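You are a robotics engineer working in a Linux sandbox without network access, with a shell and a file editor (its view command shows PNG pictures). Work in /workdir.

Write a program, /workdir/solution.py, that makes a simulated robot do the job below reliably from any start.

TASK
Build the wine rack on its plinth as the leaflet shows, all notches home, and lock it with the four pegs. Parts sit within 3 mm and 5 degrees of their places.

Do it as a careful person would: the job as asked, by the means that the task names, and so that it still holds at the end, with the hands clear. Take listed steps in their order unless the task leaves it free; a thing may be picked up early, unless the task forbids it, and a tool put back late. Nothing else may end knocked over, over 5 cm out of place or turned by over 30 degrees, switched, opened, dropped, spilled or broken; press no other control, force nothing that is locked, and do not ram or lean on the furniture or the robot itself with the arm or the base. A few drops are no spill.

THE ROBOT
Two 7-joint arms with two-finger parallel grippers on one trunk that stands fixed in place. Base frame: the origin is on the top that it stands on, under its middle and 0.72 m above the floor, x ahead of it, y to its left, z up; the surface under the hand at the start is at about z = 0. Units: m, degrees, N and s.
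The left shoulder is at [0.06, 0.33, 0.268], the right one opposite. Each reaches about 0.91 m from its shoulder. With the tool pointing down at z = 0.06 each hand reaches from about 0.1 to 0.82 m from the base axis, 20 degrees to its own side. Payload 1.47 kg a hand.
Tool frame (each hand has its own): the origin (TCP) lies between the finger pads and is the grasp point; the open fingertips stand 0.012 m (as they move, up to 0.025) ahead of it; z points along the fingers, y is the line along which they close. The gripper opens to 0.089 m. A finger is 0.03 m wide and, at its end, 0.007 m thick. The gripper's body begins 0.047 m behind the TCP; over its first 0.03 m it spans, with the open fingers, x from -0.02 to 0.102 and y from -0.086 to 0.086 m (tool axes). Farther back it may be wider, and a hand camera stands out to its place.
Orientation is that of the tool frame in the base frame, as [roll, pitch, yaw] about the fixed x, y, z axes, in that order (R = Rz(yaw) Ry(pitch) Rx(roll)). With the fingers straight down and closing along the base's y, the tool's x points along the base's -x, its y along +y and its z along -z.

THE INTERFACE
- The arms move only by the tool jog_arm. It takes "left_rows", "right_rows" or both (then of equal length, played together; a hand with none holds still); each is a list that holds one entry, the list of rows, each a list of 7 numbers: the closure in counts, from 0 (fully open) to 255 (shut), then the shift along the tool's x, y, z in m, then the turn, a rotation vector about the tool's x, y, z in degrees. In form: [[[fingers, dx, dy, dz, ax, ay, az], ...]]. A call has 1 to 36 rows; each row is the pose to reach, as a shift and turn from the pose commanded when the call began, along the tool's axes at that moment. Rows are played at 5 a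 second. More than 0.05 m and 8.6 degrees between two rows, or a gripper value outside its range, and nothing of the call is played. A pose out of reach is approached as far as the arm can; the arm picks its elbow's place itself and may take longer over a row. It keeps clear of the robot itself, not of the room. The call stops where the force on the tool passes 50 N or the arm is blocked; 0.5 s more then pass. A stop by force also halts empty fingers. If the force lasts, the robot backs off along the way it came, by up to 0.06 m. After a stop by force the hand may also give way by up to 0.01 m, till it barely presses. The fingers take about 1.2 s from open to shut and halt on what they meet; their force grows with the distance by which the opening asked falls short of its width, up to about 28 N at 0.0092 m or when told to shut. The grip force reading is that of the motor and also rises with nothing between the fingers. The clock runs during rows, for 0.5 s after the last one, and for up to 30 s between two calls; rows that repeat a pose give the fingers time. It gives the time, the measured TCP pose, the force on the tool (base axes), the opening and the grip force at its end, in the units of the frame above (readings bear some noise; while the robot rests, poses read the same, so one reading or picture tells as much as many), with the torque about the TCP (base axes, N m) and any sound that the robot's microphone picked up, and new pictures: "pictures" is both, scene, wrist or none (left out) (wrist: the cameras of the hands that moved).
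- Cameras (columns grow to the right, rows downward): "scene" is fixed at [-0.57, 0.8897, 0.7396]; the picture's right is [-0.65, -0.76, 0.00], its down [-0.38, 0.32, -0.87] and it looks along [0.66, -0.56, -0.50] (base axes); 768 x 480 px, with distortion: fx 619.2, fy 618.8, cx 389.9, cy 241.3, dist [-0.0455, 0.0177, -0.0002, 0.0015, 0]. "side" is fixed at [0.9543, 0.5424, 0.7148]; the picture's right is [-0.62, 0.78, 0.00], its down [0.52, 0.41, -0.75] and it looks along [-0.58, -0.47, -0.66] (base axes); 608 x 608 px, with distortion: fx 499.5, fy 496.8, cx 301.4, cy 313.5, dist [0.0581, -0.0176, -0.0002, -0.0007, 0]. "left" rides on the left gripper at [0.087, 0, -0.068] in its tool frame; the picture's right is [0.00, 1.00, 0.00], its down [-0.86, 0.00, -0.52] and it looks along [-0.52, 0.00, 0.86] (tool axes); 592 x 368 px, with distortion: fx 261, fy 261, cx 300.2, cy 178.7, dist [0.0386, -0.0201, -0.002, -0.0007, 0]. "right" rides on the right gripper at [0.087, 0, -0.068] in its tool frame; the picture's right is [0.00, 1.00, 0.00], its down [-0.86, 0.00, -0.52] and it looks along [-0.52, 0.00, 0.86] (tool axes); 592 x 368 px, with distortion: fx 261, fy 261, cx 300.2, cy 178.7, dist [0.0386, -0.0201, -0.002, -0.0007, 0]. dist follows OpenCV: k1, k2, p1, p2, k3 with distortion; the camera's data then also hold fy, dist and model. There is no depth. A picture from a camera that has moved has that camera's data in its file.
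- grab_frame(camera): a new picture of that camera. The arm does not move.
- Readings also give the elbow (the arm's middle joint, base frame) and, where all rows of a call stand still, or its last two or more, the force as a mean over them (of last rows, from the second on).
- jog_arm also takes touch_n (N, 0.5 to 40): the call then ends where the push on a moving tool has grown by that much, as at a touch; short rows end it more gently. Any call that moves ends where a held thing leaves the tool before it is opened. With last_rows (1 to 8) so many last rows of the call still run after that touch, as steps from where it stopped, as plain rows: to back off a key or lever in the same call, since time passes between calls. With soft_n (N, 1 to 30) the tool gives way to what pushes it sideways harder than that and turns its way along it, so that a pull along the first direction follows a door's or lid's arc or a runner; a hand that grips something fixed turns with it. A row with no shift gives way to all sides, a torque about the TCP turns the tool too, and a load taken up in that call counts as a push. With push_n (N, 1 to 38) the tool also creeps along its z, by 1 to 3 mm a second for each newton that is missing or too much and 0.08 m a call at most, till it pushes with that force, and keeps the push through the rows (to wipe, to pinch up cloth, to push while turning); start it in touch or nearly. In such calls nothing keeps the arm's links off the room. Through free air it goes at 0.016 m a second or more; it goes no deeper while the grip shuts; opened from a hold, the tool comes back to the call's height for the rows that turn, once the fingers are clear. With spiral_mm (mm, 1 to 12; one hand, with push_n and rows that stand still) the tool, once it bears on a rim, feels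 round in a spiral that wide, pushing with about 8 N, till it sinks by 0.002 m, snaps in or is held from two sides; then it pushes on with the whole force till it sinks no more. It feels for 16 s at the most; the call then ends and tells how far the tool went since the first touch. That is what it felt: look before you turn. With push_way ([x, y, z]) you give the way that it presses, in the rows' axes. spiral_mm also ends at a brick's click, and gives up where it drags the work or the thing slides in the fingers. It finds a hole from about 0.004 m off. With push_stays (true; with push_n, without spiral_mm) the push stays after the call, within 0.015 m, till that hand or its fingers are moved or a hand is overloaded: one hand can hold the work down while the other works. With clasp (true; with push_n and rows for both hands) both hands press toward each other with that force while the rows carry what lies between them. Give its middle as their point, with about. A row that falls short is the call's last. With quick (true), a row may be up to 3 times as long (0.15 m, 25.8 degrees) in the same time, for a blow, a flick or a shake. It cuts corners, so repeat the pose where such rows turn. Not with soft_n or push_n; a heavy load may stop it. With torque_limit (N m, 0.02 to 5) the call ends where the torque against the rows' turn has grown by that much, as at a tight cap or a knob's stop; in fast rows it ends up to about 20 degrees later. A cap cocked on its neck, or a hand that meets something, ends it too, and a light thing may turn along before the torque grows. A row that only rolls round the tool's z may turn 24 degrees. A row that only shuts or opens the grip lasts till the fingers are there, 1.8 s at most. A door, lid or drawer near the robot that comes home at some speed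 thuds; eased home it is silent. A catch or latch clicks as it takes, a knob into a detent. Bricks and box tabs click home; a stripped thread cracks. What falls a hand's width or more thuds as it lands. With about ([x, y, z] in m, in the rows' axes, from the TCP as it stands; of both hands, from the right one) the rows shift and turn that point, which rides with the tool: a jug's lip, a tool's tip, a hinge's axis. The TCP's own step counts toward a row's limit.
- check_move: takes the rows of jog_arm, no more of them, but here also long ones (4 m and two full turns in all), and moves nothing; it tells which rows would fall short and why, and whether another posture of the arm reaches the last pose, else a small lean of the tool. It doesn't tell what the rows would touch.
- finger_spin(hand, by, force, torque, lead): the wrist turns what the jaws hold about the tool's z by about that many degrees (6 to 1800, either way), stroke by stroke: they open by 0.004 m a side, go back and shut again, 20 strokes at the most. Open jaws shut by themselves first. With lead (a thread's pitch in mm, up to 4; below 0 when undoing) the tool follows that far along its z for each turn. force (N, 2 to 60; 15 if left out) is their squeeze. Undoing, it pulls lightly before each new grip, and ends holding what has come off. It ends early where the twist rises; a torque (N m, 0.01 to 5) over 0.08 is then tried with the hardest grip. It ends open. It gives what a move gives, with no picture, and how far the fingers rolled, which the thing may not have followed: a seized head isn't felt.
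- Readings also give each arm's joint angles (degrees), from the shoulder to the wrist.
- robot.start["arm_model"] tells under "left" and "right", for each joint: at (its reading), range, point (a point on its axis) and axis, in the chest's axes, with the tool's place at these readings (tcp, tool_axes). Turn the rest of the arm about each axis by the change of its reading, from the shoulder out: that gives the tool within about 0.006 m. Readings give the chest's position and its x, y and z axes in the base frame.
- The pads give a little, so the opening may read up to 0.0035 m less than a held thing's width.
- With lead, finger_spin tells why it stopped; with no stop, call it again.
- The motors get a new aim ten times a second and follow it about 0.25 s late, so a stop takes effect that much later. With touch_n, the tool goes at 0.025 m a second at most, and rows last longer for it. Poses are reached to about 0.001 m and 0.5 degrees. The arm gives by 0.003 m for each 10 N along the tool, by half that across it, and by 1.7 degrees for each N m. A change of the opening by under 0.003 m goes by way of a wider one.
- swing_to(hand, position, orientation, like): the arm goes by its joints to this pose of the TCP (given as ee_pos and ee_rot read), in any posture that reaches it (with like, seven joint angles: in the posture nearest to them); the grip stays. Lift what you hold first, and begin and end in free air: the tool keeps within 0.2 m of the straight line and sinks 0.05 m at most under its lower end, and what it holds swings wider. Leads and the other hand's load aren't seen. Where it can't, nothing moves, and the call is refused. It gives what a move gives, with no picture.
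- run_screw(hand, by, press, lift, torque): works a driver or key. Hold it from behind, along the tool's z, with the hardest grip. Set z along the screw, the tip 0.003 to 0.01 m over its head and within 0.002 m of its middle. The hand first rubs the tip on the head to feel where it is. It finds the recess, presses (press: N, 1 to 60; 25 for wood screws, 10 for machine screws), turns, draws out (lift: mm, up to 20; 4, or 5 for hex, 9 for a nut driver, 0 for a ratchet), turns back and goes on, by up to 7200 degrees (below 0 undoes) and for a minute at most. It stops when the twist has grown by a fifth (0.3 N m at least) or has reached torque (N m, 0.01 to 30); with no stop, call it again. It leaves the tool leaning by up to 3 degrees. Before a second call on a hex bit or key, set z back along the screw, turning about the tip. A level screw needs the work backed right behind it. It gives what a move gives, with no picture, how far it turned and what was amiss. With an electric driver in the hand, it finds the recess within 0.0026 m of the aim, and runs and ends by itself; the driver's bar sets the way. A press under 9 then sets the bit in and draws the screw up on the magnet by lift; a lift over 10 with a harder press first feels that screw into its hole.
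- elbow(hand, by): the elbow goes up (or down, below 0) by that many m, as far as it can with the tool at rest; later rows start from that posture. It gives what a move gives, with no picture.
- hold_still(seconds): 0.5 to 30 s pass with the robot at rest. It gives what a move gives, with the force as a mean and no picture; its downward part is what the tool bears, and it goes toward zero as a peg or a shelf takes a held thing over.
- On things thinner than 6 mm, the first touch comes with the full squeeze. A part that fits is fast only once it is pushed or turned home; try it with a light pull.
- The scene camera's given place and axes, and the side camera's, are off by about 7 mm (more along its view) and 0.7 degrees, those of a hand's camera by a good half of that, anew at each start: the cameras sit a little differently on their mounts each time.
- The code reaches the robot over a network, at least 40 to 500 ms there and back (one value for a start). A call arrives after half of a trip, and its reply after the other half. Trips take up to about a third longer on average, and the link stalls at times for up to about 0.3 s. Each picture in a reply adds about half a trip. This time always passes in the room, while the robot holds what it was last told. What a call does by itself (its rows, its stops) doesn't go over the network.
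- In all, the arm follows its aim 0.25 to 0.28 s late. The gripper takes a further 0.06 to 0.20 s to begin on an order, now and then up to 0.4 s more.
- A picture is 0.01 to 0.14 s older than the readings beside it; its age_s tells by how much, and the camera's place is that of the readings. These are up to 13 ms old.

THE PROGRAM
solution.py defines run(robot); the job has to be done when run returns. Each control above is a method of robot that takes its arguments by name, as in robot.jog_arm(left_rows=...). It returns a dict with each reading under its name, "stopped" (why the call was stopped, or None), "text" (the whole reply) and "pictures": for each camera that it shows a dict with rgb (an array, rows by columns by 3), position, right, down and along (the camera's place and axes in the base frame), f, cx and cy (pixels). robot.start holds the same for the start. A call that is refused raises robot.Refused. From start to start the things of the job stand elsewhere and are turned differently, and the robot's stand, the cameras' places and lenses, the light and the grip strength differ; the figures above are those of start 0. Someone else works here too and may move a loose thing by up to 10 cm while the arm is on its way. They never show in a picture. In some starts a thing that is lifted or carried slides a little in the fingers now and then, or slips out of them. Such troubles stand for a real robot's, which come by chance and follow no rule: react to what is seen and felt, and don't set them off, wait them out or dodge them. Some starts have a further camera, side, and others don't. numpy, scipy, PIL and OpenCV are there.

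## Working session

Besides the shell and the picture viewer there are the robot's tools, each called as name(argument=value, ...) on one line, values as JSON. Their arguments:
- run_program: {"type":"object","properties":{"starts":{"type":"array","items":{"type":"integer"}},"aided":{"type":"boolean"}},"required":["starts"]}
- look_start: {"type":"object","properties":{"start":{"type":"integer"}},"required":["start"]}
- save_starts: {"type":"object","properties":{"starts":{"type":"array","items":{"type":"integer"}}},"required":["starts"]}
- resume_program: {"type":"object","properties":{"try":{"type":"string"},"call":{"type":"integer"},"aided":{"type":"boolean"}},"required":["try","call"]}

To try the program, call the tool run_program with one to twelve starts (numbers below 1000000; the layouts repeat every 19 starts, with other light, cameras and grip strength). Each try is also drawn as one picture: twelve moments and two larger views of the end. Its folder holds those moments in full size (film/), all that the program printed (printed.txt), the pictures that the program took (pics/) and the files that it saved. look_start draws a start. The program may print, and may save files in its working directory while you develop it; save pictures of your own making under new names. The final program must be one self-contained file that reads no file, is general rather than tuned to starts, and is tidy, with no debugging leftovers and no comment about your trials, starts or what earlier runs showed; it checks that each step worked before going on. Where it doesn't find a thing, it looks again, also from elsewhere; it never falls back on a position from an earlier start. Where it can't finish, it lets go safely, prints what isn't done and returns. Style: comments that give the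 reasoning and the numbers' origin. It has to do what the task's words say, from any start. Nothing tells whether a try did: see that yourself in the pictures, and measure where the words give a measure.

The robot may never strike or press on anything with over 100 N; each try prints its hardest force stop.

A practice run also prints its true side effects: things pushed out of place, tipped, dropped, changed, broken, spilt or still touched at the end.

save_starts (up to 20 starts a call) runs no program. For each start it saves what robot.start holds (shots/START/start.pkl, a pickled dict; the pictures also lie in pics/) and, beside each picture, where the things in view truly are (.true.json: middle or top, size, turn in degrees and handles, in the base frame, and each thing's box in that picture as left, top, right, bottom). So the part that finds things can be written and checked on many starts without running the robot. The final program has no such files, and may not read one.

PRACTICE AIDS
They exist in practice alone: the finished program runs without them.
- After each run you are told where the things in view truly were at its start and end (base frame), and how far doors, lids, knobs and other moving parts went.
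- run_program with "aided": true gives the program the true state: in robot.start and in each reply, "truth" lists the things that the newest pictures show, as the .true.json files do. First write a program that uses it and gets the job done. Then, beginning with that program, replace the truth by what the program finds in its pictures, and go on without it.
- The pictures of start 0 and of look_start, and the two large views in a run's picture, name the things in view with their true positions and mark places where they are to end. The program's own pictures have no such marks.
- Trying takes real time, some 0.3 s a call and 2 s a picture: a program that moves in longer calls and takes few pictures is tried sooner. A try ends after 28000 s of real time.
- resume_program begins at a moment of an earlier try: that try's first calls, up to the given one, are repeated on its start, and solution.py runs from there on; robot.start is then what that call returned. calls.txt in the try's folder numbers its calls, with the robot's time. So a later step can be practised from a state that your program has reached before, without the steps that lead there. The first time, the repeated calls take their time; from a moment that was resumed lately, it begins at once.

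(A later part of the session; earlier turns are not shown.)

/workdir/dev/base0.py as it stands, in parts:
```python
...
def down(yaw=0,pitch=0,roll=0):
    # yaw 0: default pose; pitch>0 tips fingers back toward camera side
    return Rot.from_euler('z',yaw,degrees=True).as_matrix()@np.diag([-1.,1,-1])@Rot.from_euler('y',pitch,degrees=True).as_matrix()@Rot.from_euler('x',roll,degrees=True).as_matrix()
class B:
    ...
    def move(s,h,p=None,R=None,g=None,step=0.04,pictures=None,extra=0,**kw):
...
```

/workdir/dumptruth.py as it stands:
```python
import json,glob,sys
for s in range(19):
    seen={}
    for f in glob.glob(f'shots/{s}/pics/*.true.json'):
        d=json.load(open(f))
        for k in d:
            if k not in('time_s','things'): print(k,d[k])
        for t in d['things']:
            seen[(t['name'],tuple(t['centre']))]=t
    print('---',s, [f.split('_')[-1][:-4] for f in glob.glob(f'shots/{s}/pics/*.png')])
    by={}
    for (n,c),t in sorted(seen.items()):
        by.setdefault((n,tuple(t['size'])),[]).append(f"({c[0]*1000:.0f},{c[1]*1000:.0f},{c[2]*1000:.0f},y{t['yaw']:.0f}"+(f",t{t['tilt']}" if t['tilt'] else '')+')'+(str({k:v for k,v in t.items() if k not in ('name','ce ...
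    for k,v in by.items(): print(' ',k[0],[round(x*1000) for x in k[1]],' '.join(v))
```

run_program(starts=[0], aided=true)

```text
start 0: the program ran to its end; ended at 28 s after 24 calls; force stops 0; side effects: none; picture: runs/002_start0/film.png
truly, at the start (base frame, m): rack plinth middle [0.38, -0.03, 0.011], turned -90.0 degrees; notched runner middle [0.057, -0.163, 0.015], turned -91.0 degrees; notched runner middle [0.332, -0.564, 0.015], turned 158.0 degrees; scalloped rail middle [0.18, 0.304, 0.022], turned -89.0 degrees; scalloped rail middle [0.266, 0.34, 0.028], turned -90.0 degrees; side panel middle [0.469, -0.287, 0.059], turned 0.0 degrees; side panel middle [0.469, -0.339, 0.059], turned 0.0 degrees; scalloped rail middle [0.308, 0.34, 0.028], turned -90.0 degrees; scalloped rail middle [0.35, 0.34, 0.028], turned -90.0 degrees; side panel middle [0.469, -0.391, 0.059], turned 0.0 degrees; side panel middle [0.469, -0.443, 0.059], turned 0.0 degrees; scalloped rail middle [0.392, 0.34, 0.028], turned -90.0 degrees; scalloped rail middle [0.434, 0.34, 0.028], turned -90.0 degrees; dark top bar middle [0.3, -0.365, 0.023], turned -90.0 degrees; dark top bar middle [0.342, -0.365, 0.023], turned -90.0 degrees; locking peg middle [0.089, 0.177, 0.007], turned 160.0 degrees
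truly, at the end (base frame, m): rack plinth middle [0.38, -0.03, 0.011], turned -90.0 degrees; notched runner middle [0.057, -0.163, 0.015], turned -91.0 degrees; notched runner middle [0.332, -0.564, 0.015], turned 158.0 degrees; scalloped rail middle [0.18, 0.304, 0.022], turned -89.0 degrees; scalloped rail middle [0.266, 0.34, 0.028], turned -90.0 degrees; side panel middle [0.469, -0.287, 0.059], turned 0.0 degrees; side panel middle [0.469, -0.339, 0.059], turned 0.0 degrees; scalloped rail middle [0.308, 0.34, 0.028], turned -90.0 degrees; scalloped rail middle [0.35, 0.34, 0.028], turned -90.0 degrees; side panel middle [0.469, -0.391, 0.059], turned 0.0 degrees; side panel middle [0.469, -0.443, 0.059], turned 0.0 degrees; scalloped rail middle [0.392, 0.34, 0.028], turned -90.0 degrees; scalloped rail middle [0.434, 0.34, 0.028], turned -90.0 degrees; dark top bar middle [0.3, -0.365, 0.023], turned -90.0 degrees; dark top bar middle [0.342, -0.365, 0.023], turned -90.0 degrees; locking peg middle [0.089, 0.177, 0.007], turned 160.0 degrees
calloped rail', 'centre': [0.35, 0.34, 0.028], 'size': [0.344, 0.014, 0.044], 'yaw': -90.0, 'tilt': 0, 'foot_top_z': [0.006, 0.05]}, {'name': 'side panel', 'centre': [0.469, -0.391, 0.059], 'size': [0.18, 0.014, 0.106], 'yaw': 0.0, 'tilt': 0, 'foot_top_z': [0.006, 0.112]}, {'name': 'side panel', 'centre': [0.469, -0.443, 0.059], 'size': [0.18, 0.014, 0.106], 'yaw': 0.0, 'tilt': 0, 'foot_top_z': [0.006, 0.112]}, {'name': 'scalloped rail', 'centre': [0.392, 0.34, 0.028], 'size': [0.344, 0.014, 0.044], 'yaw': -90.0, 'tilt': 0, 'foot_top_z': [0.006, 0.05]}, {'name': 'scalloped rail', 'centre': [0.434, 0.34, 0.028], 'size': [0.344, 0.014, 0.044], 'yaw': -90.0, 'tilt': 0, 'foot_top_z': [0.006, 0.05]}, {'name': 'dark top bar', 'centre':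 [0.3, -0.365, 0.023], 'size': [0.18, 0.014, 0.034], 'yaw': -90.0, 'tilt': 0, 'foot_top_z': [0.006, 0.04]}, {'name': 'dark top bar', 'centre': [0.342, -0.365, 0.023], 'size': [0.18, 0.014, 0.034], 'yaw': -90.0, 'tilt': 0, 'foot_top_z': [0.006, 0.04]}, {'name': 'locking peg', 'centre': [0.089, 0.177, 0.007], 'size': [0.018, 0.018, 0.054], 'yaw': 160.0, 'tilt': 82, 'foot_top_z': [-0.008, 0.021]}]
left move [545.  480.  235.9] err [ 0.4 -0.2 -0.2] [-0.28 -0.2  -0.  ] None 3.3 [-24.6, -5.1, 5.3, 127.9, 11.6, 38.7, 152.9]
left move [545.  320.  235.9] err [-0.9  0.5 -0.4] [0.09 0.1  0.03] None 6.2 [-27.2, -11.4, 27.7, 133.4, 8.0, 37.0, 175.4]
left move [417. 400. 172.] err [ 1.2 -0.9  0.4] [ 0.1 -0.4 -0.1] None 9.2 [-30.8, -17.4, 19.2, 143.6, 7.1, 52.8, 163.2]
left move [387. 400. 132.] err [ 0.9 -1.  -0.1] [ 0.   0.4 -0.1] None 10.9 [-30.4, -18.5, 18.9, 151.8, 8.0, 46.4, 161.8]
right move [417. -30. 182.] err [-0.1  0.5  0.2] [-0.  0. -0.] None 13.1 [36.7, 2.3, 3.4, 122.0, -0.2, 55.7, -139.8]
right move [ 417. -130.   52.] err [ 0.8 -0.9 -0.4] [-0.   0.1 -0. ] None 15.4 [29.9, 7.5, -0.8, 141.4, 0.3, 31.2, -151.2]
right move [ 417. -130.  182.] err [-0.7  0.1 -0.1] [-0.  -0.1 -0. ] None 17.6 [29.5, -8.5, -0.1, 134.1, 0.0, 54.2, -150.7]
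right move [ 287. -365.  152.] err [-1.8 -0.3 -0.6] [ 0.3 -0.1  0.1] None 20.4 [19.1, -53.7, -29.0, 167.2, -25.2, 65.0, -167.9]
right move [ 317. -365.  152.] err [ 2.3 -0.7  0.2] [-0.2  0.1  0. ] None 21.9 [26.5, -44.8, -34.3, 161.6, -27.3, 60.8, -165.2]
right move [ 470. -237.  182.] err [-0.2  0.1  0.4] [-0.1 -0.1 -0.2] None 25.6 [28.7, -6.5, -15.5, 131.8, -2.3, 54.5, -75.1]
right move [ 470.  -255.   185.9] err [-0.7  0.1 -0.4] [-0.  -0.   0.3] None 27.5 [30.0, -2.5, -10.2, 127.4, -21.5, 63.7, -59.3]
```

```bash
cd /workdir; ls -R runs/002_start0; cut -c1-600 runs/002_start0/printed.txt | head -40; cat runs/002_start0/calls.txt | head
```

```text
runs/002_start0:
a.pkl
b.pkl
c.pkl
calls.txt
d.pkl
e.pkl
f.pkl
film
film.png
g.pkl
h.pkl
i.pkl
j.pkl
pics
printed.txt
solution.py

runs/002_start0/film:
00_0s.png
01_0s.png
02_6s.png
03_6s.png
04_13s.png
05_13s.png
06_21s.png
07_21s.png
08_26s.png
09_26s.png
10_28s.png
11_28s.png

runs/002_start0/pics:
000_left.json
000_left.png
000_right.json
000_right.png
000_scene.json
000_scene.png
000_side.json
000_side.png
002_left.json
002_left.png
004_left.json
004_left.png
007_left.json
007_left.png
009_left.json
009_left.png
011_left.json
011_left.png
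014_right.json
014_right.png
016_right.json
016_right.png
018_right.json
018_right.png
021_right.json
021_right.png
023_right.json
023_right.png
026_right.json
026_right.png
028_right.json
028_right.png
/workdir/runs/002_start0 ['.link', 'solution.py', 'printed.txt', 'pics'] ['Refused', 'start']
dict_keys(['stopped', 'text', 'clock', 'left_ee_pos', 'left_ee_rot', 'left_wrist_force', 'left_ft_torque', 'left_finger_gap', 'left_grip_force', 'left_joint angles', 'left_elbow', 'right_ee_pos', 'right_ee_rot', 'right_wrist_force', 'right_ft_torque', 'right_finger_gap', 'right_grip_force', 'right_joint angles', 'right_elbow', 'chest position', 'chest axes', 'truth', 'pictures', 'arm_model'])
[{'name': 'rack plinth', 'centre': [0.38, -0.03, 0.011], 'size': [0.356, 0.208, 0.021], 'yaw': -90.0, 'tilt': 0, 'foot_top_z': [0.0, 0.021]}, {'name': 'notched runner', 'centre': [0.057, -0.163, 0.015], 'size': [0.18, 0.014, 0.03], 'yaw': -91.0, 'tilt': 0, 'foot_top_z': [0.0, 0.03]}, {'name': 'notched runner', 'centre': [0.332, -0.564, 0.015], 'size': [0.18, 0.014, 0.03], 'yaw': 158.0, 'tilt': 0, 'foot_top_z': [0.0, 0.03]}, {'name': 'scalloped rail', 'centre': [0.18, 0.304, 0.022], 'size': [0.344, 0.014, 0.044], 'yaw': -89.0, 'tilt': 0, 'foot_top_z': [0.0, 0.044]}, {'name': 'scalloped rail', '
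left move [525.  400.  265.9] err [-0.   0.7 -0.3] [ 0.19  0.2  -0.03] None 1.4 [-21.6, -14.8, 11.2, 132.4, 9.0, 42.8, 164.1]
dict_keys(['stopped', 'text', 'taken', 'truth', 'pictures'])
taken
[{'name': 'rack plinth', 'centre': [0.38, -0.03, 0.011], 'size': [0.356, 0.208, 0.021], 'yaw': -90.0, 'tilt': 0, 'foot_top_z': [0.0, 0.021]}, {'name': 'notched runner', 'centre': [0.057, -0.163, 0.015], 'size': [0.18, 0.014, 0.03], 'yaw': -91.0, 'tilt': 0, 'foot_top_z': [0.0, 0.03]}, {'name': 'notched runner', 'centre': [0.332, -0.564, 0.015], 'size': [0.18, 0.014, 0.03], 'yaw': 158.0, 'tilt': 0, 'foot_top_z': [0.0, 0.03]}, {'name': 'scalloped rail', 'centre': [0.18, 0.304, 0.022], 'size': [0.344, 0.014, 0.044], 'yaw': -89.0, 'tilt': 0, 'foot_top_z': [0.0, 0.044]}, {'name': 'scalloped rail', '
left move [545.  480.  235.9] err [ 0.4 -0.2 -0.2] [-0.28 -0.2  -0.  ] None 3.3 [-24.6, -5.1, 5.3, 127.9, 11.6, 38.7, 152.9]
left move [545.  320.  235.9] err [-0.9  0.5 -0.4] [0.09 0.1  0.03] None 6.2 [-27.2, -11.4, 27.7, 133.4, 8.0, 37.0, 175.4]
left move [417. 400. 172.] err [ 1.2 -0.9  0.4] [ 0.1 -0.4 -0.1] None 9.2 [-30.8, -17.4, 19.2, 143.6, 7.1, 52.8, 163.2]
left move [387. 400. 132.] err [ 0.9 -1.  -0.1] [ 0.   0.4 -0.1] None 10.9 [-30.4, -18.5, 18.9, 151.8, 8.0, 46.4, 161.8]
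right move [417. -30. 182.] err [-0.1  0.5  0.2] [-0.  0. -0.] None 13.1 [36.7, 2.3, 3.4, 122.0, -0.2, 55.7, -139.8]
right move [ 417. -130.   52.] err [ 0.8 -0.9 -0.4] [-0.   0.1 -0. ] None 15.4 [29.9, 7.5, -0.8, 141.4, 0.3, 31.2, -151.2]
right move [ 417. -130.  182.] err [-0.7  0.1 -0.1] [-0.  -0.1 -0. ] None 17.6 [29.5, -8.5, -0.1, 134.1, 0.0, 54.2, -150.7]
right move [ 287. -365.  152.] err [-1.8 -0.3 -0.6] [ 0.3 -0.1  0.1] None 20.4 [19.1, -53.7, -29.0, 167.2, -25.2, 65.0, -167.9]
right move [ 317. -365.  152.] err [ 2.3 -0.7  0.2] [-0.2  0.1  0. ] None 21.9 [26.5, -44.8, -34.3, 161.6, -27.3, 60.8, -165.2]
right move [ 470. -237.  182.] err [-0.2  0.1  0.4] [-0.1 -0.1 -0.2] None 25.6 [28.7, -6.5, -15.5, 131.8, -2.3, 54.5, -75.1]
right move [ 470.  -255.   185.9] err [-0.7  0.1 -0.4] [-0.  -0.   0.3] None 27.5 [30.0, -2.5, -10.2, 127.4, -21.5, 63.7, -59.3]
1 1.4 s jog_arm
2 1.7 s grab_frame
3 3.3 s jog_arm
4 3.6 s grab_frame
5 6.2 s jog_arm
6 6.5 s grab_frame
7 9.2 s jog_arm
8 9.6 s grab_frame
9 10.9 s jog_arm
10 11.3 s grab_frame
```

```bash
cd /workdir; cat > dev/sheet.py <<'E'
import cv2,sys,numpy as np
# sheet.py out cols scale files...
out,cols,sc=sys.argv[1],int(sys.argv[2]),float(sys.argv[3])
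ims=[]
for f in sys.argv[4:]:
    i=cv2.imread(f); i=cv2.resize(i,None,fx=sc,fy=sc,interpolation=cv2.INTER_CUBIC if sc>1 else cv2.INTER_AREA)
    cv2.putText(i,f.split('/')[-1][:-4],(4,14),0,0.5,(0,255,255),1); ims.append(i)
h=max(i.shape[0] for i in ims); w=max(i.shape[1] for i in ims)
ims=[cv2.copyMakeBorder(i,0,h-i.shape[0],0,w-i.shape[1],0) for i in ims]
while len(ims)%cols: ims.append(ims[0]*0)
cv2.imwrite(out,np.vstack([np.hstack(ims[k:k+cols]) for k in range(0,len(ims),cols)]))
E
P=runs/002_start0/pics; python3 - <<'E'
import cv2,numpy as np
P='runs/002_start0/pics'
a=[cv2.resize(cv2.imread(f'{P}/{n}_left.png')[::-1,::-1],None,fx=2,fy=2,interpolation=cv2.INTER_CUBIC) for n in ('004','007')]
cv2.imwrite('v/a.png',np.vstack(a))
E
python3 dev/sheet.py v/b.png 2 1.3 $P/009_left.png $P/011_left.png $P/014_right.png $P/016_right.png $P/021_right.png $P/026_right.png
```

```text
(no output)
```

View /workdir/v/a.png

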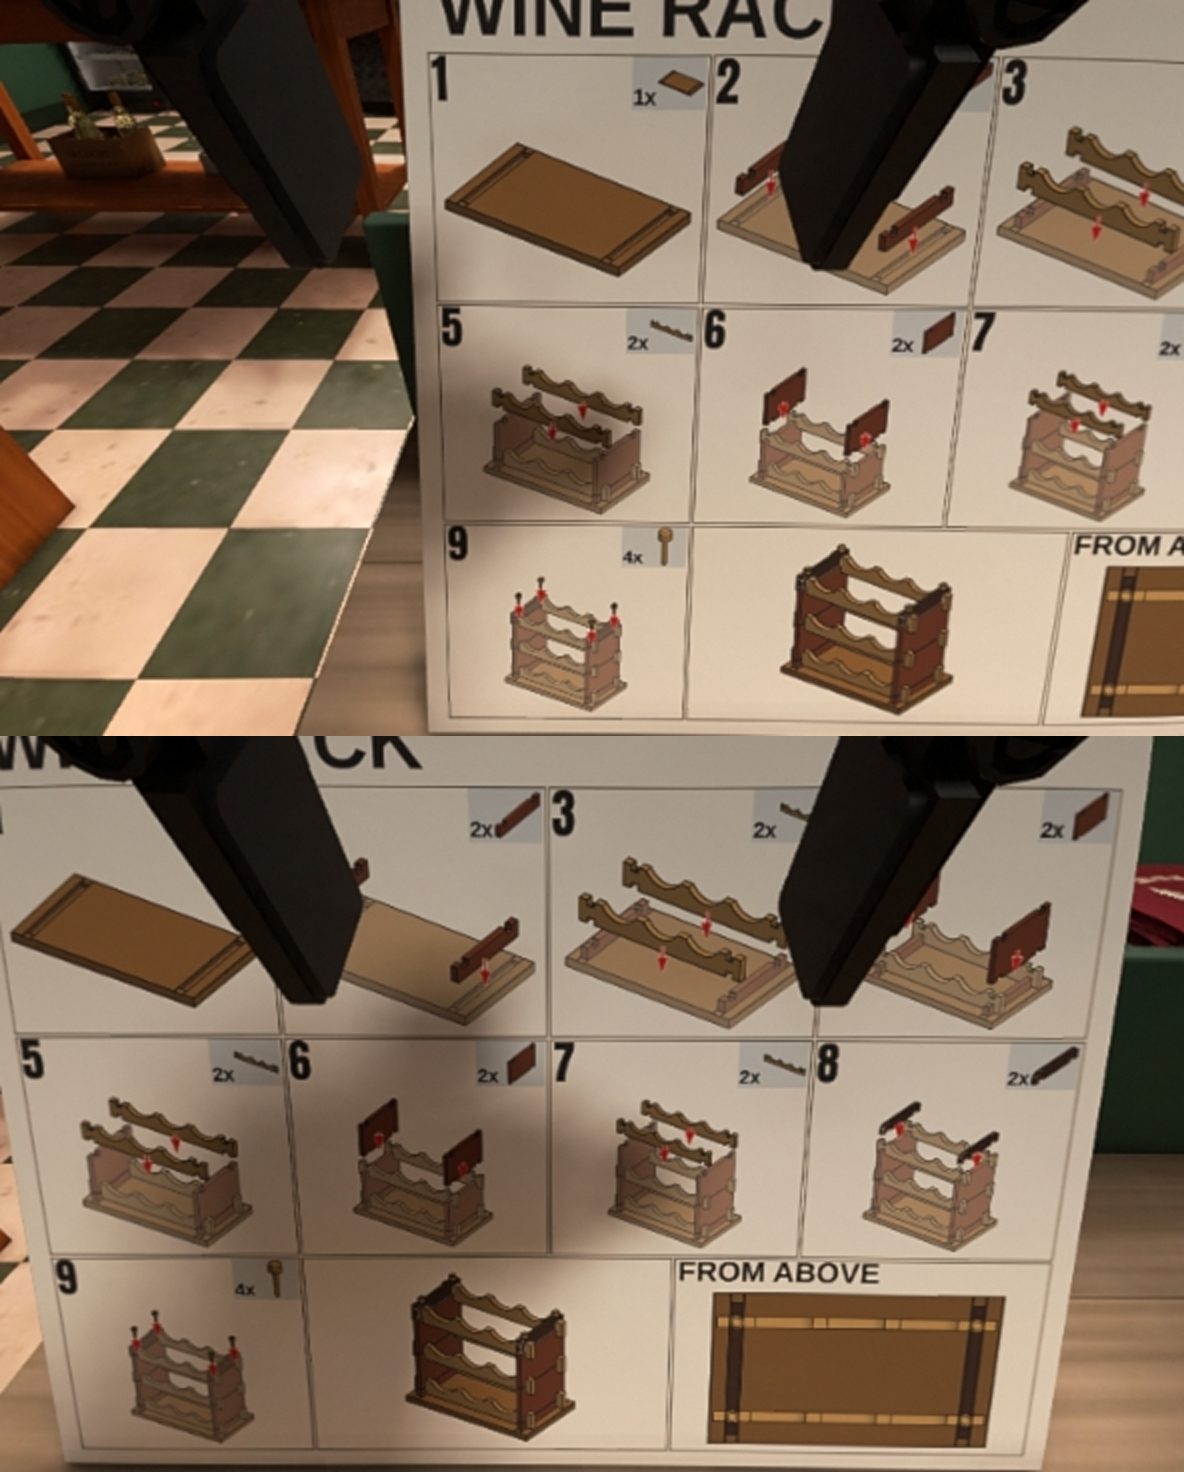

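View /workdir/v/b.png

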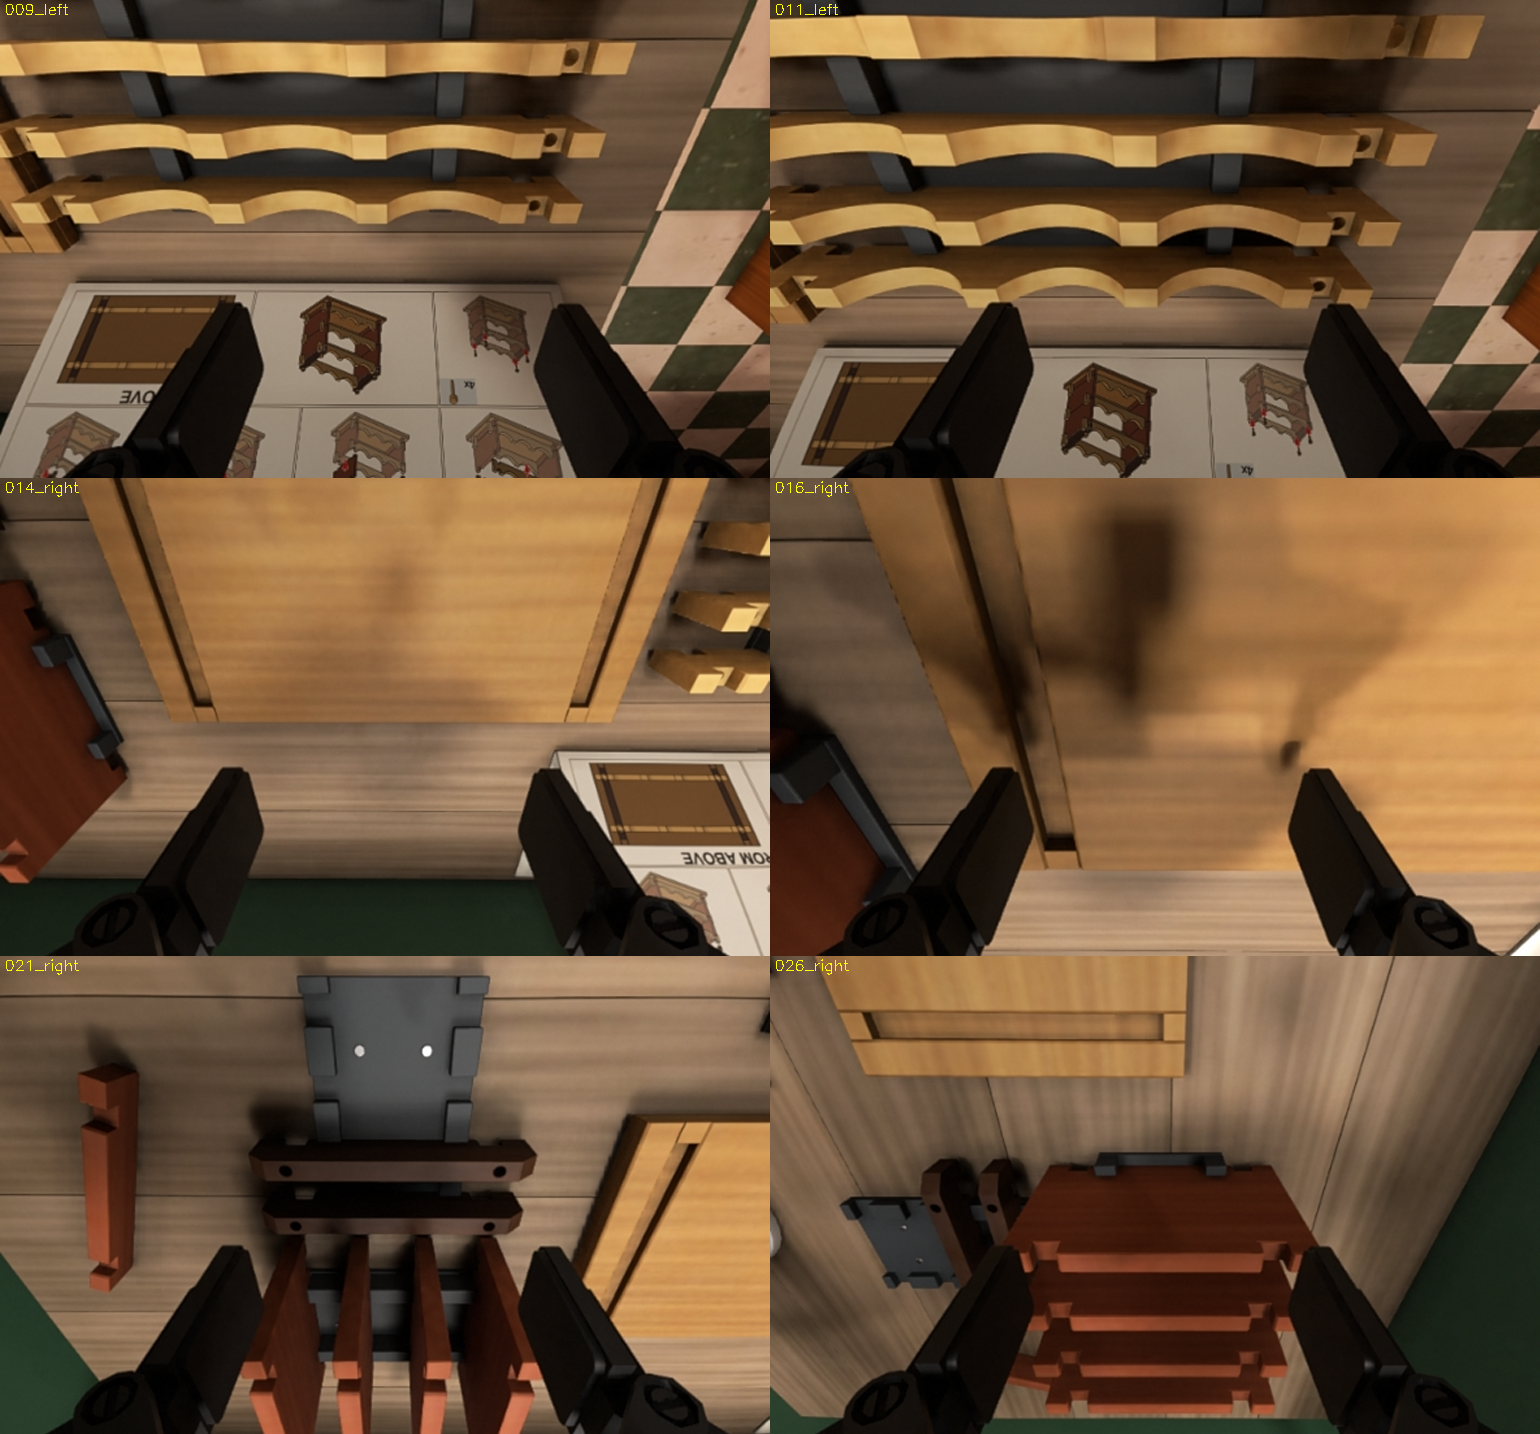

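```bash
cd /workdir
cat dev/base0.py > solution.py; cat >> solution.py <<'E'
def run(robot):
    b=B(robot); log=[]
    def look(h,tgt,dist,yaw,elev,g=None):
        # camera looks at tgt from dist, tilted elev degrees off the vertical
        R=down(yaw,31.1-elev)
        al=R@np.array([-0.5166,0,0.8562])
        p=np.array(tgt)-al*dist-R@np.array([0.087,0,-0.068])
        b.move(h,p,R,extra=1,g=g,step=0.03); o=robot.grab_frame(camera=h)
        log.append((h,{k:v for k,v in b.last.items() if k!='pictures'},o['pictures'][h]))
        pickle.dump(log,open('log.pkl','wb'))
    h='right'
    look(h,[0.38,-0.03,0.02],0.36,0,0)
    look(h,[0.38,-0.03,0.02],0.30,-45,10)
    look(h,[0.38,-0.03,0.02],0.30,-90,0)
    look(h,[0.38,-0.03,0.02],0.30,-135,25)
    look(h,[0.38,-0.03,0.02],0.30,-180,0)
    look(h,[0.38,-0.18,0.02],0.22,-180,0)
    look(h,[0.38,-0.18,0.02],0.22,-90,0)
    look(h,[0.47,-0.28,0.06],0.27,-90,40)
    look(h,[0.47,-0.28,0.10],0.22,-90,15)
    look(h,[0.30,-0.365,0.03],0.27,-90,15)
    look(h,[0.30,-0.365,0.03],0.22,-180,0)
    look(h,[0.332,-0.564,0.02],0.25,-112,35)
    look(h,[0.332,-0.564,0.02],0.20,-112,5)
    look(h,[0.30,-0.365,0.03],0.33,-90,15)
    look(h,[0.20,-0.05,0.02],0.28,-90,0)
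    look(h,[0.20,-0.05,0.02],0.20,-180,20)
    look(h,[0.17,0.06,0.01],0.17,-180,20)
    look(h,[0.17,0.06,0.01],0.16,-100,25)
    look(h,[0.17,0.06,0.01],0.25,-50,25)
    look(h,[0.20,0.08,0.02],0.25,0,35)
    look(h,[0.30,-0.365,0.03],0.33,-60,15)
    h='left'
    look(h,[0.36,0.30,0.02],0.36,0,0)
    look(h,[0.36,0.30,0.02],0.36,90,0)
    look(h,[0.33,0.30,0.02],0.36,180,0)
    look(h,[0.27,0.34,0.03],0.26,180,15)
    look(h,[0.27,0.46,0.03],0.18,180,10)
    look(h,[0.27,0.46,0.03],0.22,90,10)
    look(h,[0.30,0.20,0.03],0.20,90,20)
E
```

```text
(no output)
```

run_program(starts=[0])

```text
start 0: the program ran to its end; ended at 82 s after 56 calls; force stops 0; side effects: none; picture: runs/003_start0/film.png
truly, at the start (base frame, m): rack plinth middle [0.38, -0.03, 0.011], turned -90.0 degrees; notched runner middle [0.057, -0.163, 0.015], turned -91.0 degrees; notched runner middle [0.332, -0.564, 0.015], turned 158.0 degrees; scalloped rail middle [0.18, 0.304, 0.022], turned -89.0 degrees; scalloped rail middle [0.266, 0.34, 0.028], turned -90.0 degrees; side panel middle [0.469, -0.287, 0.059], turned 0.0 degrees; side panel middle [0.469, -0.339, 0.059], turned 0.0 degrees; scalloped rail middle [0.308, 0.34, 0.028], turned -90.0 degrees; scalloped rail middle [0.35, 0.34, 0.028], turned -90.0 degrees; side panel middle [0.469, -0.391, 0.059], turned 0.0 degrees; side panel middle [0.469, -0.443, 0.059], turned 0.0 degrees; scalloped rail middle [0.392, 0.34, 0.028], turned -90.0 degrees; scalloped rail middle [0.434, 0.34, 0.028], turned -90.0 degrees; dark top bar middle [0.3, -0.365, 0.023], turned -90.0 degrees; dark top bar middle [0.342, -0.365, 0.023], turned -90.0 degrees; locking peg middle [0.089, 0.177, 0.007], turned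 160.0 degrees
truly, at the end (base frame, m): rack plinth middle [0.38, -0.03, 0.011], turned -90.0 degrees; notched runner middle [0.057, -0.163, 0.015], turned -91.0 degrees; notched runner middle [0.332, -0.564, 0.015], turned 158.0 degrees; scalloped rail middle [0.18, 0.304, 0.022], turned -89.0 degrees; scalloped rail middle [0.266, 0.34, 0.028], turned -90.0 degrees; side panel middle [0.469, -0.287, 0.059], turned 0.0 degrees; side panel middle [0.469, -0.339, 0.059], turned 0.0 degrees; scalloped rail middle [0.308, 0.34, 0.028], turned -90.0 degrees; scalloped rail middle [0.35, 0.34, 0.028], turned -90.0 degrees; side panel middle [0.469, -0.391, 0.059], turned 0.0 degrees; side panel middle [0.469, -0.443, 0.059], turned 0.0 degrees; scalloped rail middle [0.392, 0.34, 0.028], turned -90.0 degrees; scalloped rail middle [0.434, 0.34, 0.028], turned -90.0 degrees; dark top bar middle [0.3, -0.365, 0.023], turned -90.0 degrees; dark top bar middle [0.342, -0.365, 0.023], turned -90.0 degrees; locking peg middle [0.089, 0.177, 0.007], turned 160.0 degrees
66.7, -48.5, 155.9, -28.5, 78.3, -72.6]
right move [ 260.6 -365.   146.8] err [13.5  1.1 17.6] [-3.23  3.57 26.02] None 31.2 [16.0, -115.8, -57.4, 181.1, -54.9, 88.3, -9.2]
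right move [ 351.5 -515.8  162.8] err [-0.3 -0.  -0.2] [-0.24  0.21 -0.11] None 34.1 [57.0, -76.7, -66.2, 141.5, -66.1, 96.7, -46.0]
right move [ 320.5 -592.5  119.9] err [ 8.5 21.3 12.8] [-6.42  1.7   1.29] stopped in row 5 (right hand): the arm was blocked (forearm on something outside); the commanded pose is now the measured one 36.4 [45.5, -92.9, -74.9, 134.2, -63.4, 94.7, -66.4]
right move [ 300.  -344.3  259.3] err [-1.  -0.6  0. ] [ 0.   -0.19  0.04] None 39.7 [60.5, -83.6, -46.2, 147.0, -35.5, 96.3, -51.2]
right move [200.  -89.3 196.8] err [-2.2 -0.5  1.5] [-0.  -0.   0.1] None 43.2 [77.5, -73.9, -38.8, 175.6, -27.3, 47.7, -20.6]
right move [196.1 -50.  124.5] err [1.4 0.5 0. ] [ 0.2  -0.1  -0.16] None 47.2 [62.6, -25.0, 7.1, 160.9, -11.5, 40.4, 77.8]
right move [155.9  60.   86.3] err [-0.7  0.3 -0.6] [-0.   0.1  0.2] None 49.9 [62.7, 0.5, 17.4, 143.5, -19.0, 35.6, 95.4]
right move [168.   48.5  78.1] err [ 0.2 -0.5  1.2] [ 0.12  0.08 -0.09] None 53.4 [61.6, -2.3, 12.4, 149.5, 2.6, 26.6, -8.3]
right move [153.   80.2 159.7] err [-0.3 -0.  -0.3] [ 0.14 -0.01  0.09] None 56.3 [64.7, -6.7, 10.4, 137.2, 8.7, 46.0, -60.9]
right move [148.   80.  162.8] err [-0.2  0.6  0.2] [-0.3  -0.2   0.28] None 59.3 [67.1, -5.1, 12.5, 134.0, -3.9, 50.5, -98.3]
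right move [ 289.6 -347.1  259.3] err [-0.8 -1.1 -0.2] [ 0.21  0.23 -0.07] None 64.0 [33.3, -53.0, -36.2, 145.2, -12.7, 87.7, -107.8]
left move [399.3 300.  276.8] err [0.4 1.3 0.7] [ 0.  -0.2  0.1] None 67.0 [-89.0, -10.1, 87.4, 107.9, 8.0, 103.6, 175.4]
left move [360.  339.3 276.8] err [ 2.7 -4.3 -0.6] [ 0.12  0.34 -7.81] None 70.7 [-132.1, -89.4, 47.5, 123.6, 59.2, 154.7, 175.2]
left move [290.7 300.  276.8] err [71.9 34.9 -0.5] [ -0.17   0.37 -97.81] None 72.3 [-132.0, -89.3, 47.6, 123.6, 59.1, 154.7, 175.2]
left move [272.6 340.  191.7] err [90.  -5.1 84.6] [-12.96 -10.79 -97.15] None 73.9 [-132.0, -89.3, 47.6, 123.6, 59.1, 154.7, 175.2]
left move [244.6 460.  112.5] err [ 118.  -125.1  163.8] [ -8.7   -7.08 -97.51] None 75.4 [-132.0, -89.3, 47.6, 123.6, 59.1, 154.7, 175.2]
left move [270.  478.5 151.9] err [-0.4 -0.2  0.3] [-0.3  -0.09  0.04] None 78.5 [-142.3, -97.3, 62.1, 143.4, 62.9, 132.4, 157.9]
left move [300.  203.9 134.5] err [-17.2 160.    9.7] [-5.8  -0.11  0.22] None 81.0 [-118.9, -115.8, 54.1, 155.2, 66.3, 144.9, 175.7]
```

```bash
cd /workdir; head -11 runs/003_start0/printed.txt | cut -c1-220; cat > dev/kin0.py <<'E'
import numpy as np,pickle
from scipy.spatial.transform import Rotation as Rot
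st=pickle.load(open('shots/0/start.pkl','rb'))
log=pickle.load(open('runs/003_start0/log.pkl','rb'))
def fk(m,q):
    R=np.eye(3);t=np.zeros(3)
    for i in range(7):
        a=np.array(m['axis'][i]);a/=np.linalg.norm(a);p=np.array(m['point'][i])
        Ri=Rot.from_rotvec(a*np.radians(q[i]-m['at'][i])).as_matrix()
        t=t+R@(p-Ri@p);R=R@Ri
    return R@np.array(m['tcp'])+t+[0,0,0.268], R@np.array(m['tool_axes']).T
for h in('left','right'):
    m=st['arm_model'][h]; print(h,'zero',fk(m,np.zeros(7)))
    R=np.eye(3);t=np.zeros(3)
    for i in range(7):
        a=np.array(m['axis'][i]);p=np.array(m['point'][i]); print('  ',np.round(R@a,3),np.round(R@p+t,4))
        Ri=Rot.from_rotvec(a*np.radians(-m['at'][i])).as_matrix();t=t+R@(p-Ri@p);R=R@Ri
for h,r,p in log[::2]:
    P,R=fk(st['arm_model'][h],r[h+'_joint angles'])
    Pe=np.array(r[h+'_ee_pos']);Re=Rot.from_euler('xyz',r[h+'_ee_rot'],degrees=True).as_matrix()
    C=np.array([p['right'],p['down'],p['along']]).T
    print(h,'fk-ee',np.round((P-Pe)*1000,1),np.round(Rot.from_matrix(R@Re.T).as_rotvec(degrees=True),2),'cam in tool',np.round(Re.T@(p['position']-Pe)*1000,1),np.round(Rot.from_matrix(Re.T@C).as_euler('zyx',degrees=True),2),np.round(r[h+'_wrist_force'],1))
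E
python3 dev/kin0.py
```

```text
right move [419.3 -30.  276.8] err [-0.  -0.2 -0.4] [-0.09  0.1   0.15] None 1.8 [31.2, 20.8, 0.0, 82.3, 15.9, 103.9, -148.8]
right move [383.2 -33.2 220.7] err [-0.1 -0.6 -0.5] [-0.07  0.07 -0.16] None 4.6 [33.5, -2.3, -0.9, 121.9, 22.5, 66.9, -112.3]
right move [380.  -69.3 216.8] err [0.4 0.8 0.9] [ 0.3  -0.26  0.04] None 7.3 [29.6, -19.4, -1.3, 144.8, 39.1, 45.5, -87.6]
right move [413.6   3.6 215. ] err [-0.7 -0.3 -0.7] [-0.21 -0.21 -0.23] None 10.2 [21.7, -0.5, 21.7, 121.5, 0.1, 52.9, -1.5]
right move [340.7 -30.  216.8] err [ 0.  -0.9 -0.1] [-0.   0.3  0.3] None 13.1 [16.7, -27.6, 38.4, 148.7, -13.5, 35.6, 64.0]
right move [ 340.6 -180.   136.8] err [0.3 0.2 0.3] [0.09 0.1  0.05] None 15.8 [16.9, -40.6, 21.9, 177.0, -14.2, 16.5, 49.8]
right move [ 380.  -219.4  136.8] err [-0.1  1.   0.4] [ 0.2 -0.  -0. ] None 19.9 [70.4, -48.1, -72.2, 156.5, -21.4, 41.1, -69.1]
right move [ 470.  -202.9  213.1] err [ 0.3  0.2 -0.4] [-0.2  -0.2  -0.17] None 22.6 [85.2, -9.1, -61.4, 123.6, -17.9, 65.6, -57.3]
right move [ 470.  -287.8  223. ] err [-0.5 -0.1 -0.2] [0.  0.  0.1] None 25.0 [76.2, -35.3, -68.7, 129.9, -19.0, 62.5, -70.8]
right move [ 300.  -359.8  201.3] err [-0.6 -0.3  0.5] [-0.1  -0.1   0.07] None 27.9 [37.9, -66.7, -48.5, 155.9, -28.5, 78.3, -72.6]
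right move [ 260.6 -365.   146.8] err [13.5  1.1 17.6] [-3.23  3.57 26.02] None 31.2 [16.0, -115.8, -57.4, 181.1, -54.9, 88.3, -9.2]
left zero (array([-0.04100122,  0.33004036,  1.15027315]), array([[-1.00000011e+00, -1.49382006e-04, -9.86785379e-05],
       [ 1.49371173e-04, -1.00000011e+00,  1.09735353e-04],
       [-9.86949410e-05,  1.09770624e-04,  9.99999994e-01]]))
   [ 0.  0. -1.] [0.06 0.33 0.  ]
   [0. 1. 0.] [0.06 0.33 0.  ]
   [ 0.  0. -1.] [0.06  0.33  0.293]
   [ 0.  1. -0.] [0.1125 0.33   0.293 ]
   [ 0. -0. -1.] [0.035  0.33   0.6355]
   [ 0.  1. -0.] [0.035  0.33   0.6355]
   [ 0. -0. -1.] [-0.041   0.33    0.7325]
right zero (array([-0.04089673, -0.3299658 ,  1.15024541]), array([[-1.00000004e+00, -7.78735278e-06,  1.05076611e-04],
       [ 7.79007646e-06, -1.00000004e+00,  2.59204263e-05],
       [ 1.05076413e-04,  2.59212459e-05,  9.99999994e-01]]))
   [0. 0. 1.] [ 0.06 -0.33  0.  ]
   [-0.  1.  0.] [ 0.06 -0.33  0.  ]
   [0. 0. 1.] [ 0.06   -0.33    0.2931]
   [ 0.  1. -0.] [ 0.1126 -0.33    0.293 ]
   [0. 0. 1.] [ 0.0351 -0.33    0.6354]
   [ 0.  1. -0.] [ 0.0351 -0.33    0.6354]
   [0. 0. 1.] [-0.0409 -0.33    0.7324]
right fk-ee [-0.6  0.  -0.1] [-0.05  0.06 -0.  ] cam in tool [ 86.9   0.1 -67.9] [ 9.000e+01 -3.111e+01 -5.000e-02] [-0.7  0.4 -0.1]
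right fk-ee [0.  0.  0.2] [-0.03 -0.03  0.02] cam in tool [ 87.   -0.6 -68. ] [ 8.995e+01 -3.118e+01  2.000e-02] [-0.2 -0.3  0. ]
right fk-ee [ 0.   0.3 -0.1] [-0.03  0.06  0.03] cam in tool [ 86.7  -0.1 -68. ] [ 9.002e+01 -3.125e+01 -4.000e-02] [ 0.1 -0.3 -0.8]
right fk-ee [-0.2  0.  -0. ] [ 0.07  0.03 -0.01] cam in tool [ 86.6  -0.4 -67.9] [ 9.007e+01 -3.114e+01  6.000e-02] [-0.5  0.2 -0.1]
right fk-ee [-0.1 -0.1  0. ] [-0.03 -0.03  0.05] cam in tool [ 86.8  -0.3 -67.9] [ 8.994e+01 -3.124e+01 -3.000e-02] [-0.7 -0.7 -0.5]
right fk-ee [-0.3 -0.5  0.1] [-0.01  0.04 -0.02] cam in tool [ 86.1  -0.5 -67.7] [ 8.990e+01 -3.126e+01 -4.000e-02] [ 0.3 -0.3  0.1]
right fk-ee [ 0.3 -0.  -0.1] [0.08 0.04 0.  ] cam in tool [ 86.6  -0.3 -68.2] [ 90.03 -31.12   0.1 ] [-0.4  0.6 -0.2]
right fk-ee [-0.1 -0.1  0.2] [-0.01  0.07  0.03] cam in tool [ 86.5  -0.  -68.3] [ 9.003e+01 -3.109e+01  4.000e-02] [ 0.3 -0.7  0.8]
right fk-ee [-0.6 -0.3 -0.2] [-0.01  0.06 -0.05] cam in tool [ 86.2   0.4 -67.9] [ 9.006e+01 -3.120e+01  6.000e-02] [ 0.2 -0.6 -0.3]
right fk-ee [-0.2  0.2  0.4] [0.07 0.   0.01] cam in tool [ 86.8   0.  -67.9] [ 9.009e+01 -3.110e+01  6.000e-02] [-0.9 -0.3 -1.1]
right fk-ee [ 0.  -0.1  0. ] [-0.01  0.01  0.  ] cam in tool [ 87.3  -0.2 -67.5] [ 89.96 -31.2    0.1 ] [0.1 0.5 0.3]
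left fk-ee [0.2 0.3 0. ] [ 0.08 -0.01 -0.02] cam in tool [ 86.6  -0.1 -67.8] [ 8.996e+01 -3.110e+01 -7.000e-02] [-0.6 -0.1 -1.1]
left fk-ee [ 0.  -0.1 -0.1] [-0.06  0.08 -0.06] cam in tool [ 86.5  -0.2 -67.9] [ 8.997e+01 -3.109e+01 -6.000e-02] [ 0.3 -0.6  0. ]
left fk-ee [ 0.1 -0.1  0. ] [ 0.08 -0.01  0.04] cam in tool [ 86.7  -0.1 -67.4] [ 8.994e+01 -3.123e+01 -7.000e-02] [-0.1  0.2 -0.4]
```

```bash
cd /workdir; cat > dev/ba0.py <<'E'
import numpy as np,pickle,cv2,sys
from scipy.spatial.transform import Rotation as Rot
from scipy.optimize import least_squares
log=pickle.load(open('runs/003_start0/log.pkl','rb'))
out={}
for hand in ('right','left'):
    V=[(r,p) for h,r,p in log if h==hand]
    sift=cv2.SIFT_create(contrastThreshold=0.012)
    F=[]
    for r,p in V:
        g=cv2.cvtColor(p['rgb'],cv2.COLOR_RGB2GRAY)
        k,d=sift.detectAndCompute(g,None)
        xy=np.array([a.pt for a in k])-0.25
        K=np.array([[p['f'],0,p['cx']],[0,p['fy'],p['cy']],[0,0,1]])
        n=cv2.undistortPoints(xy[:,None],K,np.array(p['dist']))[:,0]
        F.append((np.c_[n,np.ones(len(n))],d,np.array([p['right'],p['down'],p['along']]).T,np.array(p['position'])))
    M=[]
    bf=cv2.BFMatcher()
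    for i in range(len(F)):
        for j in range(i):
            if np.linalg.norm(F[i][3]-F[j][3])<0.02: continue
            for a,b in bf.knnMatch(F[i][1],F[j][1],k=2):
                if a.distance<0.7*b.distance: M.append((i,j,F[i][0][a.queryIdx],F[j][0][a.trainIdx]))
    I=np.array([m[0] for m in M]);J=np.array([m[1] for m in M]);A=np.array([m[2] for m in M]);Bq=np.array([m[3] for m in M])
    Rs=np.array([f[2] for f in F]);Ps=np.array([f[3] for f in F])
    def res(x):
        R=Rs@Rot.from_rotvec(x[:3]).as_matrix();P=Ps+Rs@x[3:6]
        a=np.einsum('nij,nj->ni',R[I],A);b=np.einsum('nij,nj->ni',R[J],Bq);t=P[I]-P[J]
        e=np.sum(np.cross(a,b)*t,1)
        la=np.einsum('nji,nj->ni',R[I],np.cross(b,t))[:,:2];lb=np.einsum('nji,nj->ni',R[J],np.cross(t,a))[:,:2]
        return 261*e/np.sqrt((la**2).sum(1)+(lb**2).sum(1))
    x=np.zeros(6)
    for sc in (5,2,1,0.4): 
        s=least_squares(res,x,loss='cauchy',f_scale=sc,x_scale=0.001);x=s.x
    r=res(x);ok=abs(r)<1.5
    print(hand,len(r),ok.sum(),'med',np.median(abs(r[ok])),'rot',np.degrees(x[:3]),'t',x[3:]*1000, 'sd',np.sqrt(np.diag(np.linalg.inv(s.jac.T@s.jac)))*0.3*1000)
    out[hand]=x
pickle.dump(out,open('dev/cal0.pkl','wb'))
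E
python3 dev/ba0.py; P=runs/003_start0/pics; ls $P | grep png | tr '\n' ' '
```

```text
right 7772 1899 med 0.2814719088679637 rot [-0.23736813 -0.17778198 -0.18837315] t [ 0.24054619  2.80180857 -0.88336824] sd [0.21113853 0.17568246 0.13177153 0.06746697 0.0715564  0.13025228]
left 367 43 med 0.30188963610595326 rot [ 1.95024108 -2.80758325  3.12748787] t [11.91410781 -7.99862196 27.27550398] sd [0.86765766 0.99285222 2.41274627 0.1930418  0.38654369 1.62918395]
000_left.png 000_right.png 000_scene.png 000_side.png 002_right.png 004_right.png 007_right.png 009_right.png 012_right.png 014_right.png 017_right.png 019_right.png 021_right.png 024_right.png 027_right.png 029_right.png 032_right.png 034_right.png 037_right.png 039_right.png 042_right.png 044_right.png 047_right.png 049_right.png 052_right.png 054_left.png 057_left.png 059_left.png 061_left.png 063_left.png 066_left.png 068_left.png 
```

```bash
cd /workdir; cat > dev/ortho.py <<'E'
import numpy as np,pickle,cv2
from scipy.spatial.transform import Rotation as Rot
def proj(p,X,cal=None):
    R=np.array([p['right'],p['down'],p['along']]).T;P=np.array(p['position'])
    if cal is not None: P=P+R@cal[3:];R=R@Rot.from_rotvec(cal[:3]).as_matrix()
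    c=(X-P)@R; x=c[...,0]/c[...,2];y=c[...,1]/c[...,2];k1,k2,p1,p2,k3=p['dist'];r2=x*x+y*y;f=1+k1*r2+k2*r2*r2
    return np.stack([p['f']*(x*f+2*p1*x*y+p2*(r2+2*x*x))+p['cx'],p['fy']*(y*f+p1*(r2+2*y*y)+2*p2*x*y)+p['cy']],-1)
def ortho(p,cal,o,u,v,ur,vr,s=5,grid=10,gain=1.0,gam=1.0):
    U,V=np.meshgrid(np.arange(ur[0],ur[1],1/s),np.arange(vr[1],vr[0],-1/s))
    X=np.array(o)+(U[...,None]*np.array(u)+V[...,None]*np.array(v))/1000
    q=proj(p,X,cal).astype(np.float32)
    im=cv2.remap(p['rgb'][...,::-1].copy(),q[...,0],q[...,1],cv2.INTER_CUBIC)
    im=np.clip(255*(im/255.*gain)**gam,0,255).astype(np.uint8)
    ov=im.copy()
    for a in range(int(np.ceil(ur[0]/grid))*grid,ur[1],grid):
        x=int(round((a-ur[0])*s));cv2.line(ov,(x,0),(x,9999),(255,255,0),1);cv2.putText(im,str(a),(x+2,10),0,0.35,(255,255,255),1)
    for a in range(int(np.ceil(vr[0]/grid))*grid,vr[1],grid):
        y=int(round((vr[1]-a)*s));cv2.line(ov,(0,y),(9999,y),(255,255,0),1);cv2.putText(im,str(a),(2,y-2),0,0.35,(255,255,255),1)
    return cv2.addWeighted(im,0.7,ov,0.3,0)
def stack(ims):
    w=max(i.shape[1] for i in ims); return np.vstack([cv2.copyMakeBorder(i,0,4,0,w-i.shape[1],0) for i in ims])
E
python3 - <<'E'
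import sys;sys.path.insert(0,'dev')
from ortho import *
log=pickle.load(open('runs/003_start0/log.pkl','rb'));cal=pickle.load(open('dev/cal0.pkl','rb'))['right']
P=[l[2] for l in log]
a=ortho(P[7],cal,[0.469,-0.280,0.006],[1,0,0],[0,0,1],(-100,100),(-8,115),s=5,gam=0.7)
b=ortho(P[6],cal,[0.38,-0.03,0.021],[1,0,0],[0,1,0],(-110,110),(-185,-130),s=5)
c,s=np.cos(np.radians(158)),np.sin(np.radians(158))
d=ortho(P[11],cal,np.array([0.332,-0.564,0])-0.007*np.array([-s,c,0]),[c,s,0],[0,0,1],(-100,100),(-8,42),s=5,gam=0.7)
cv2.imwrite('v/a.png',stack([a,b,d]))
E
```

```text
(no output)
```

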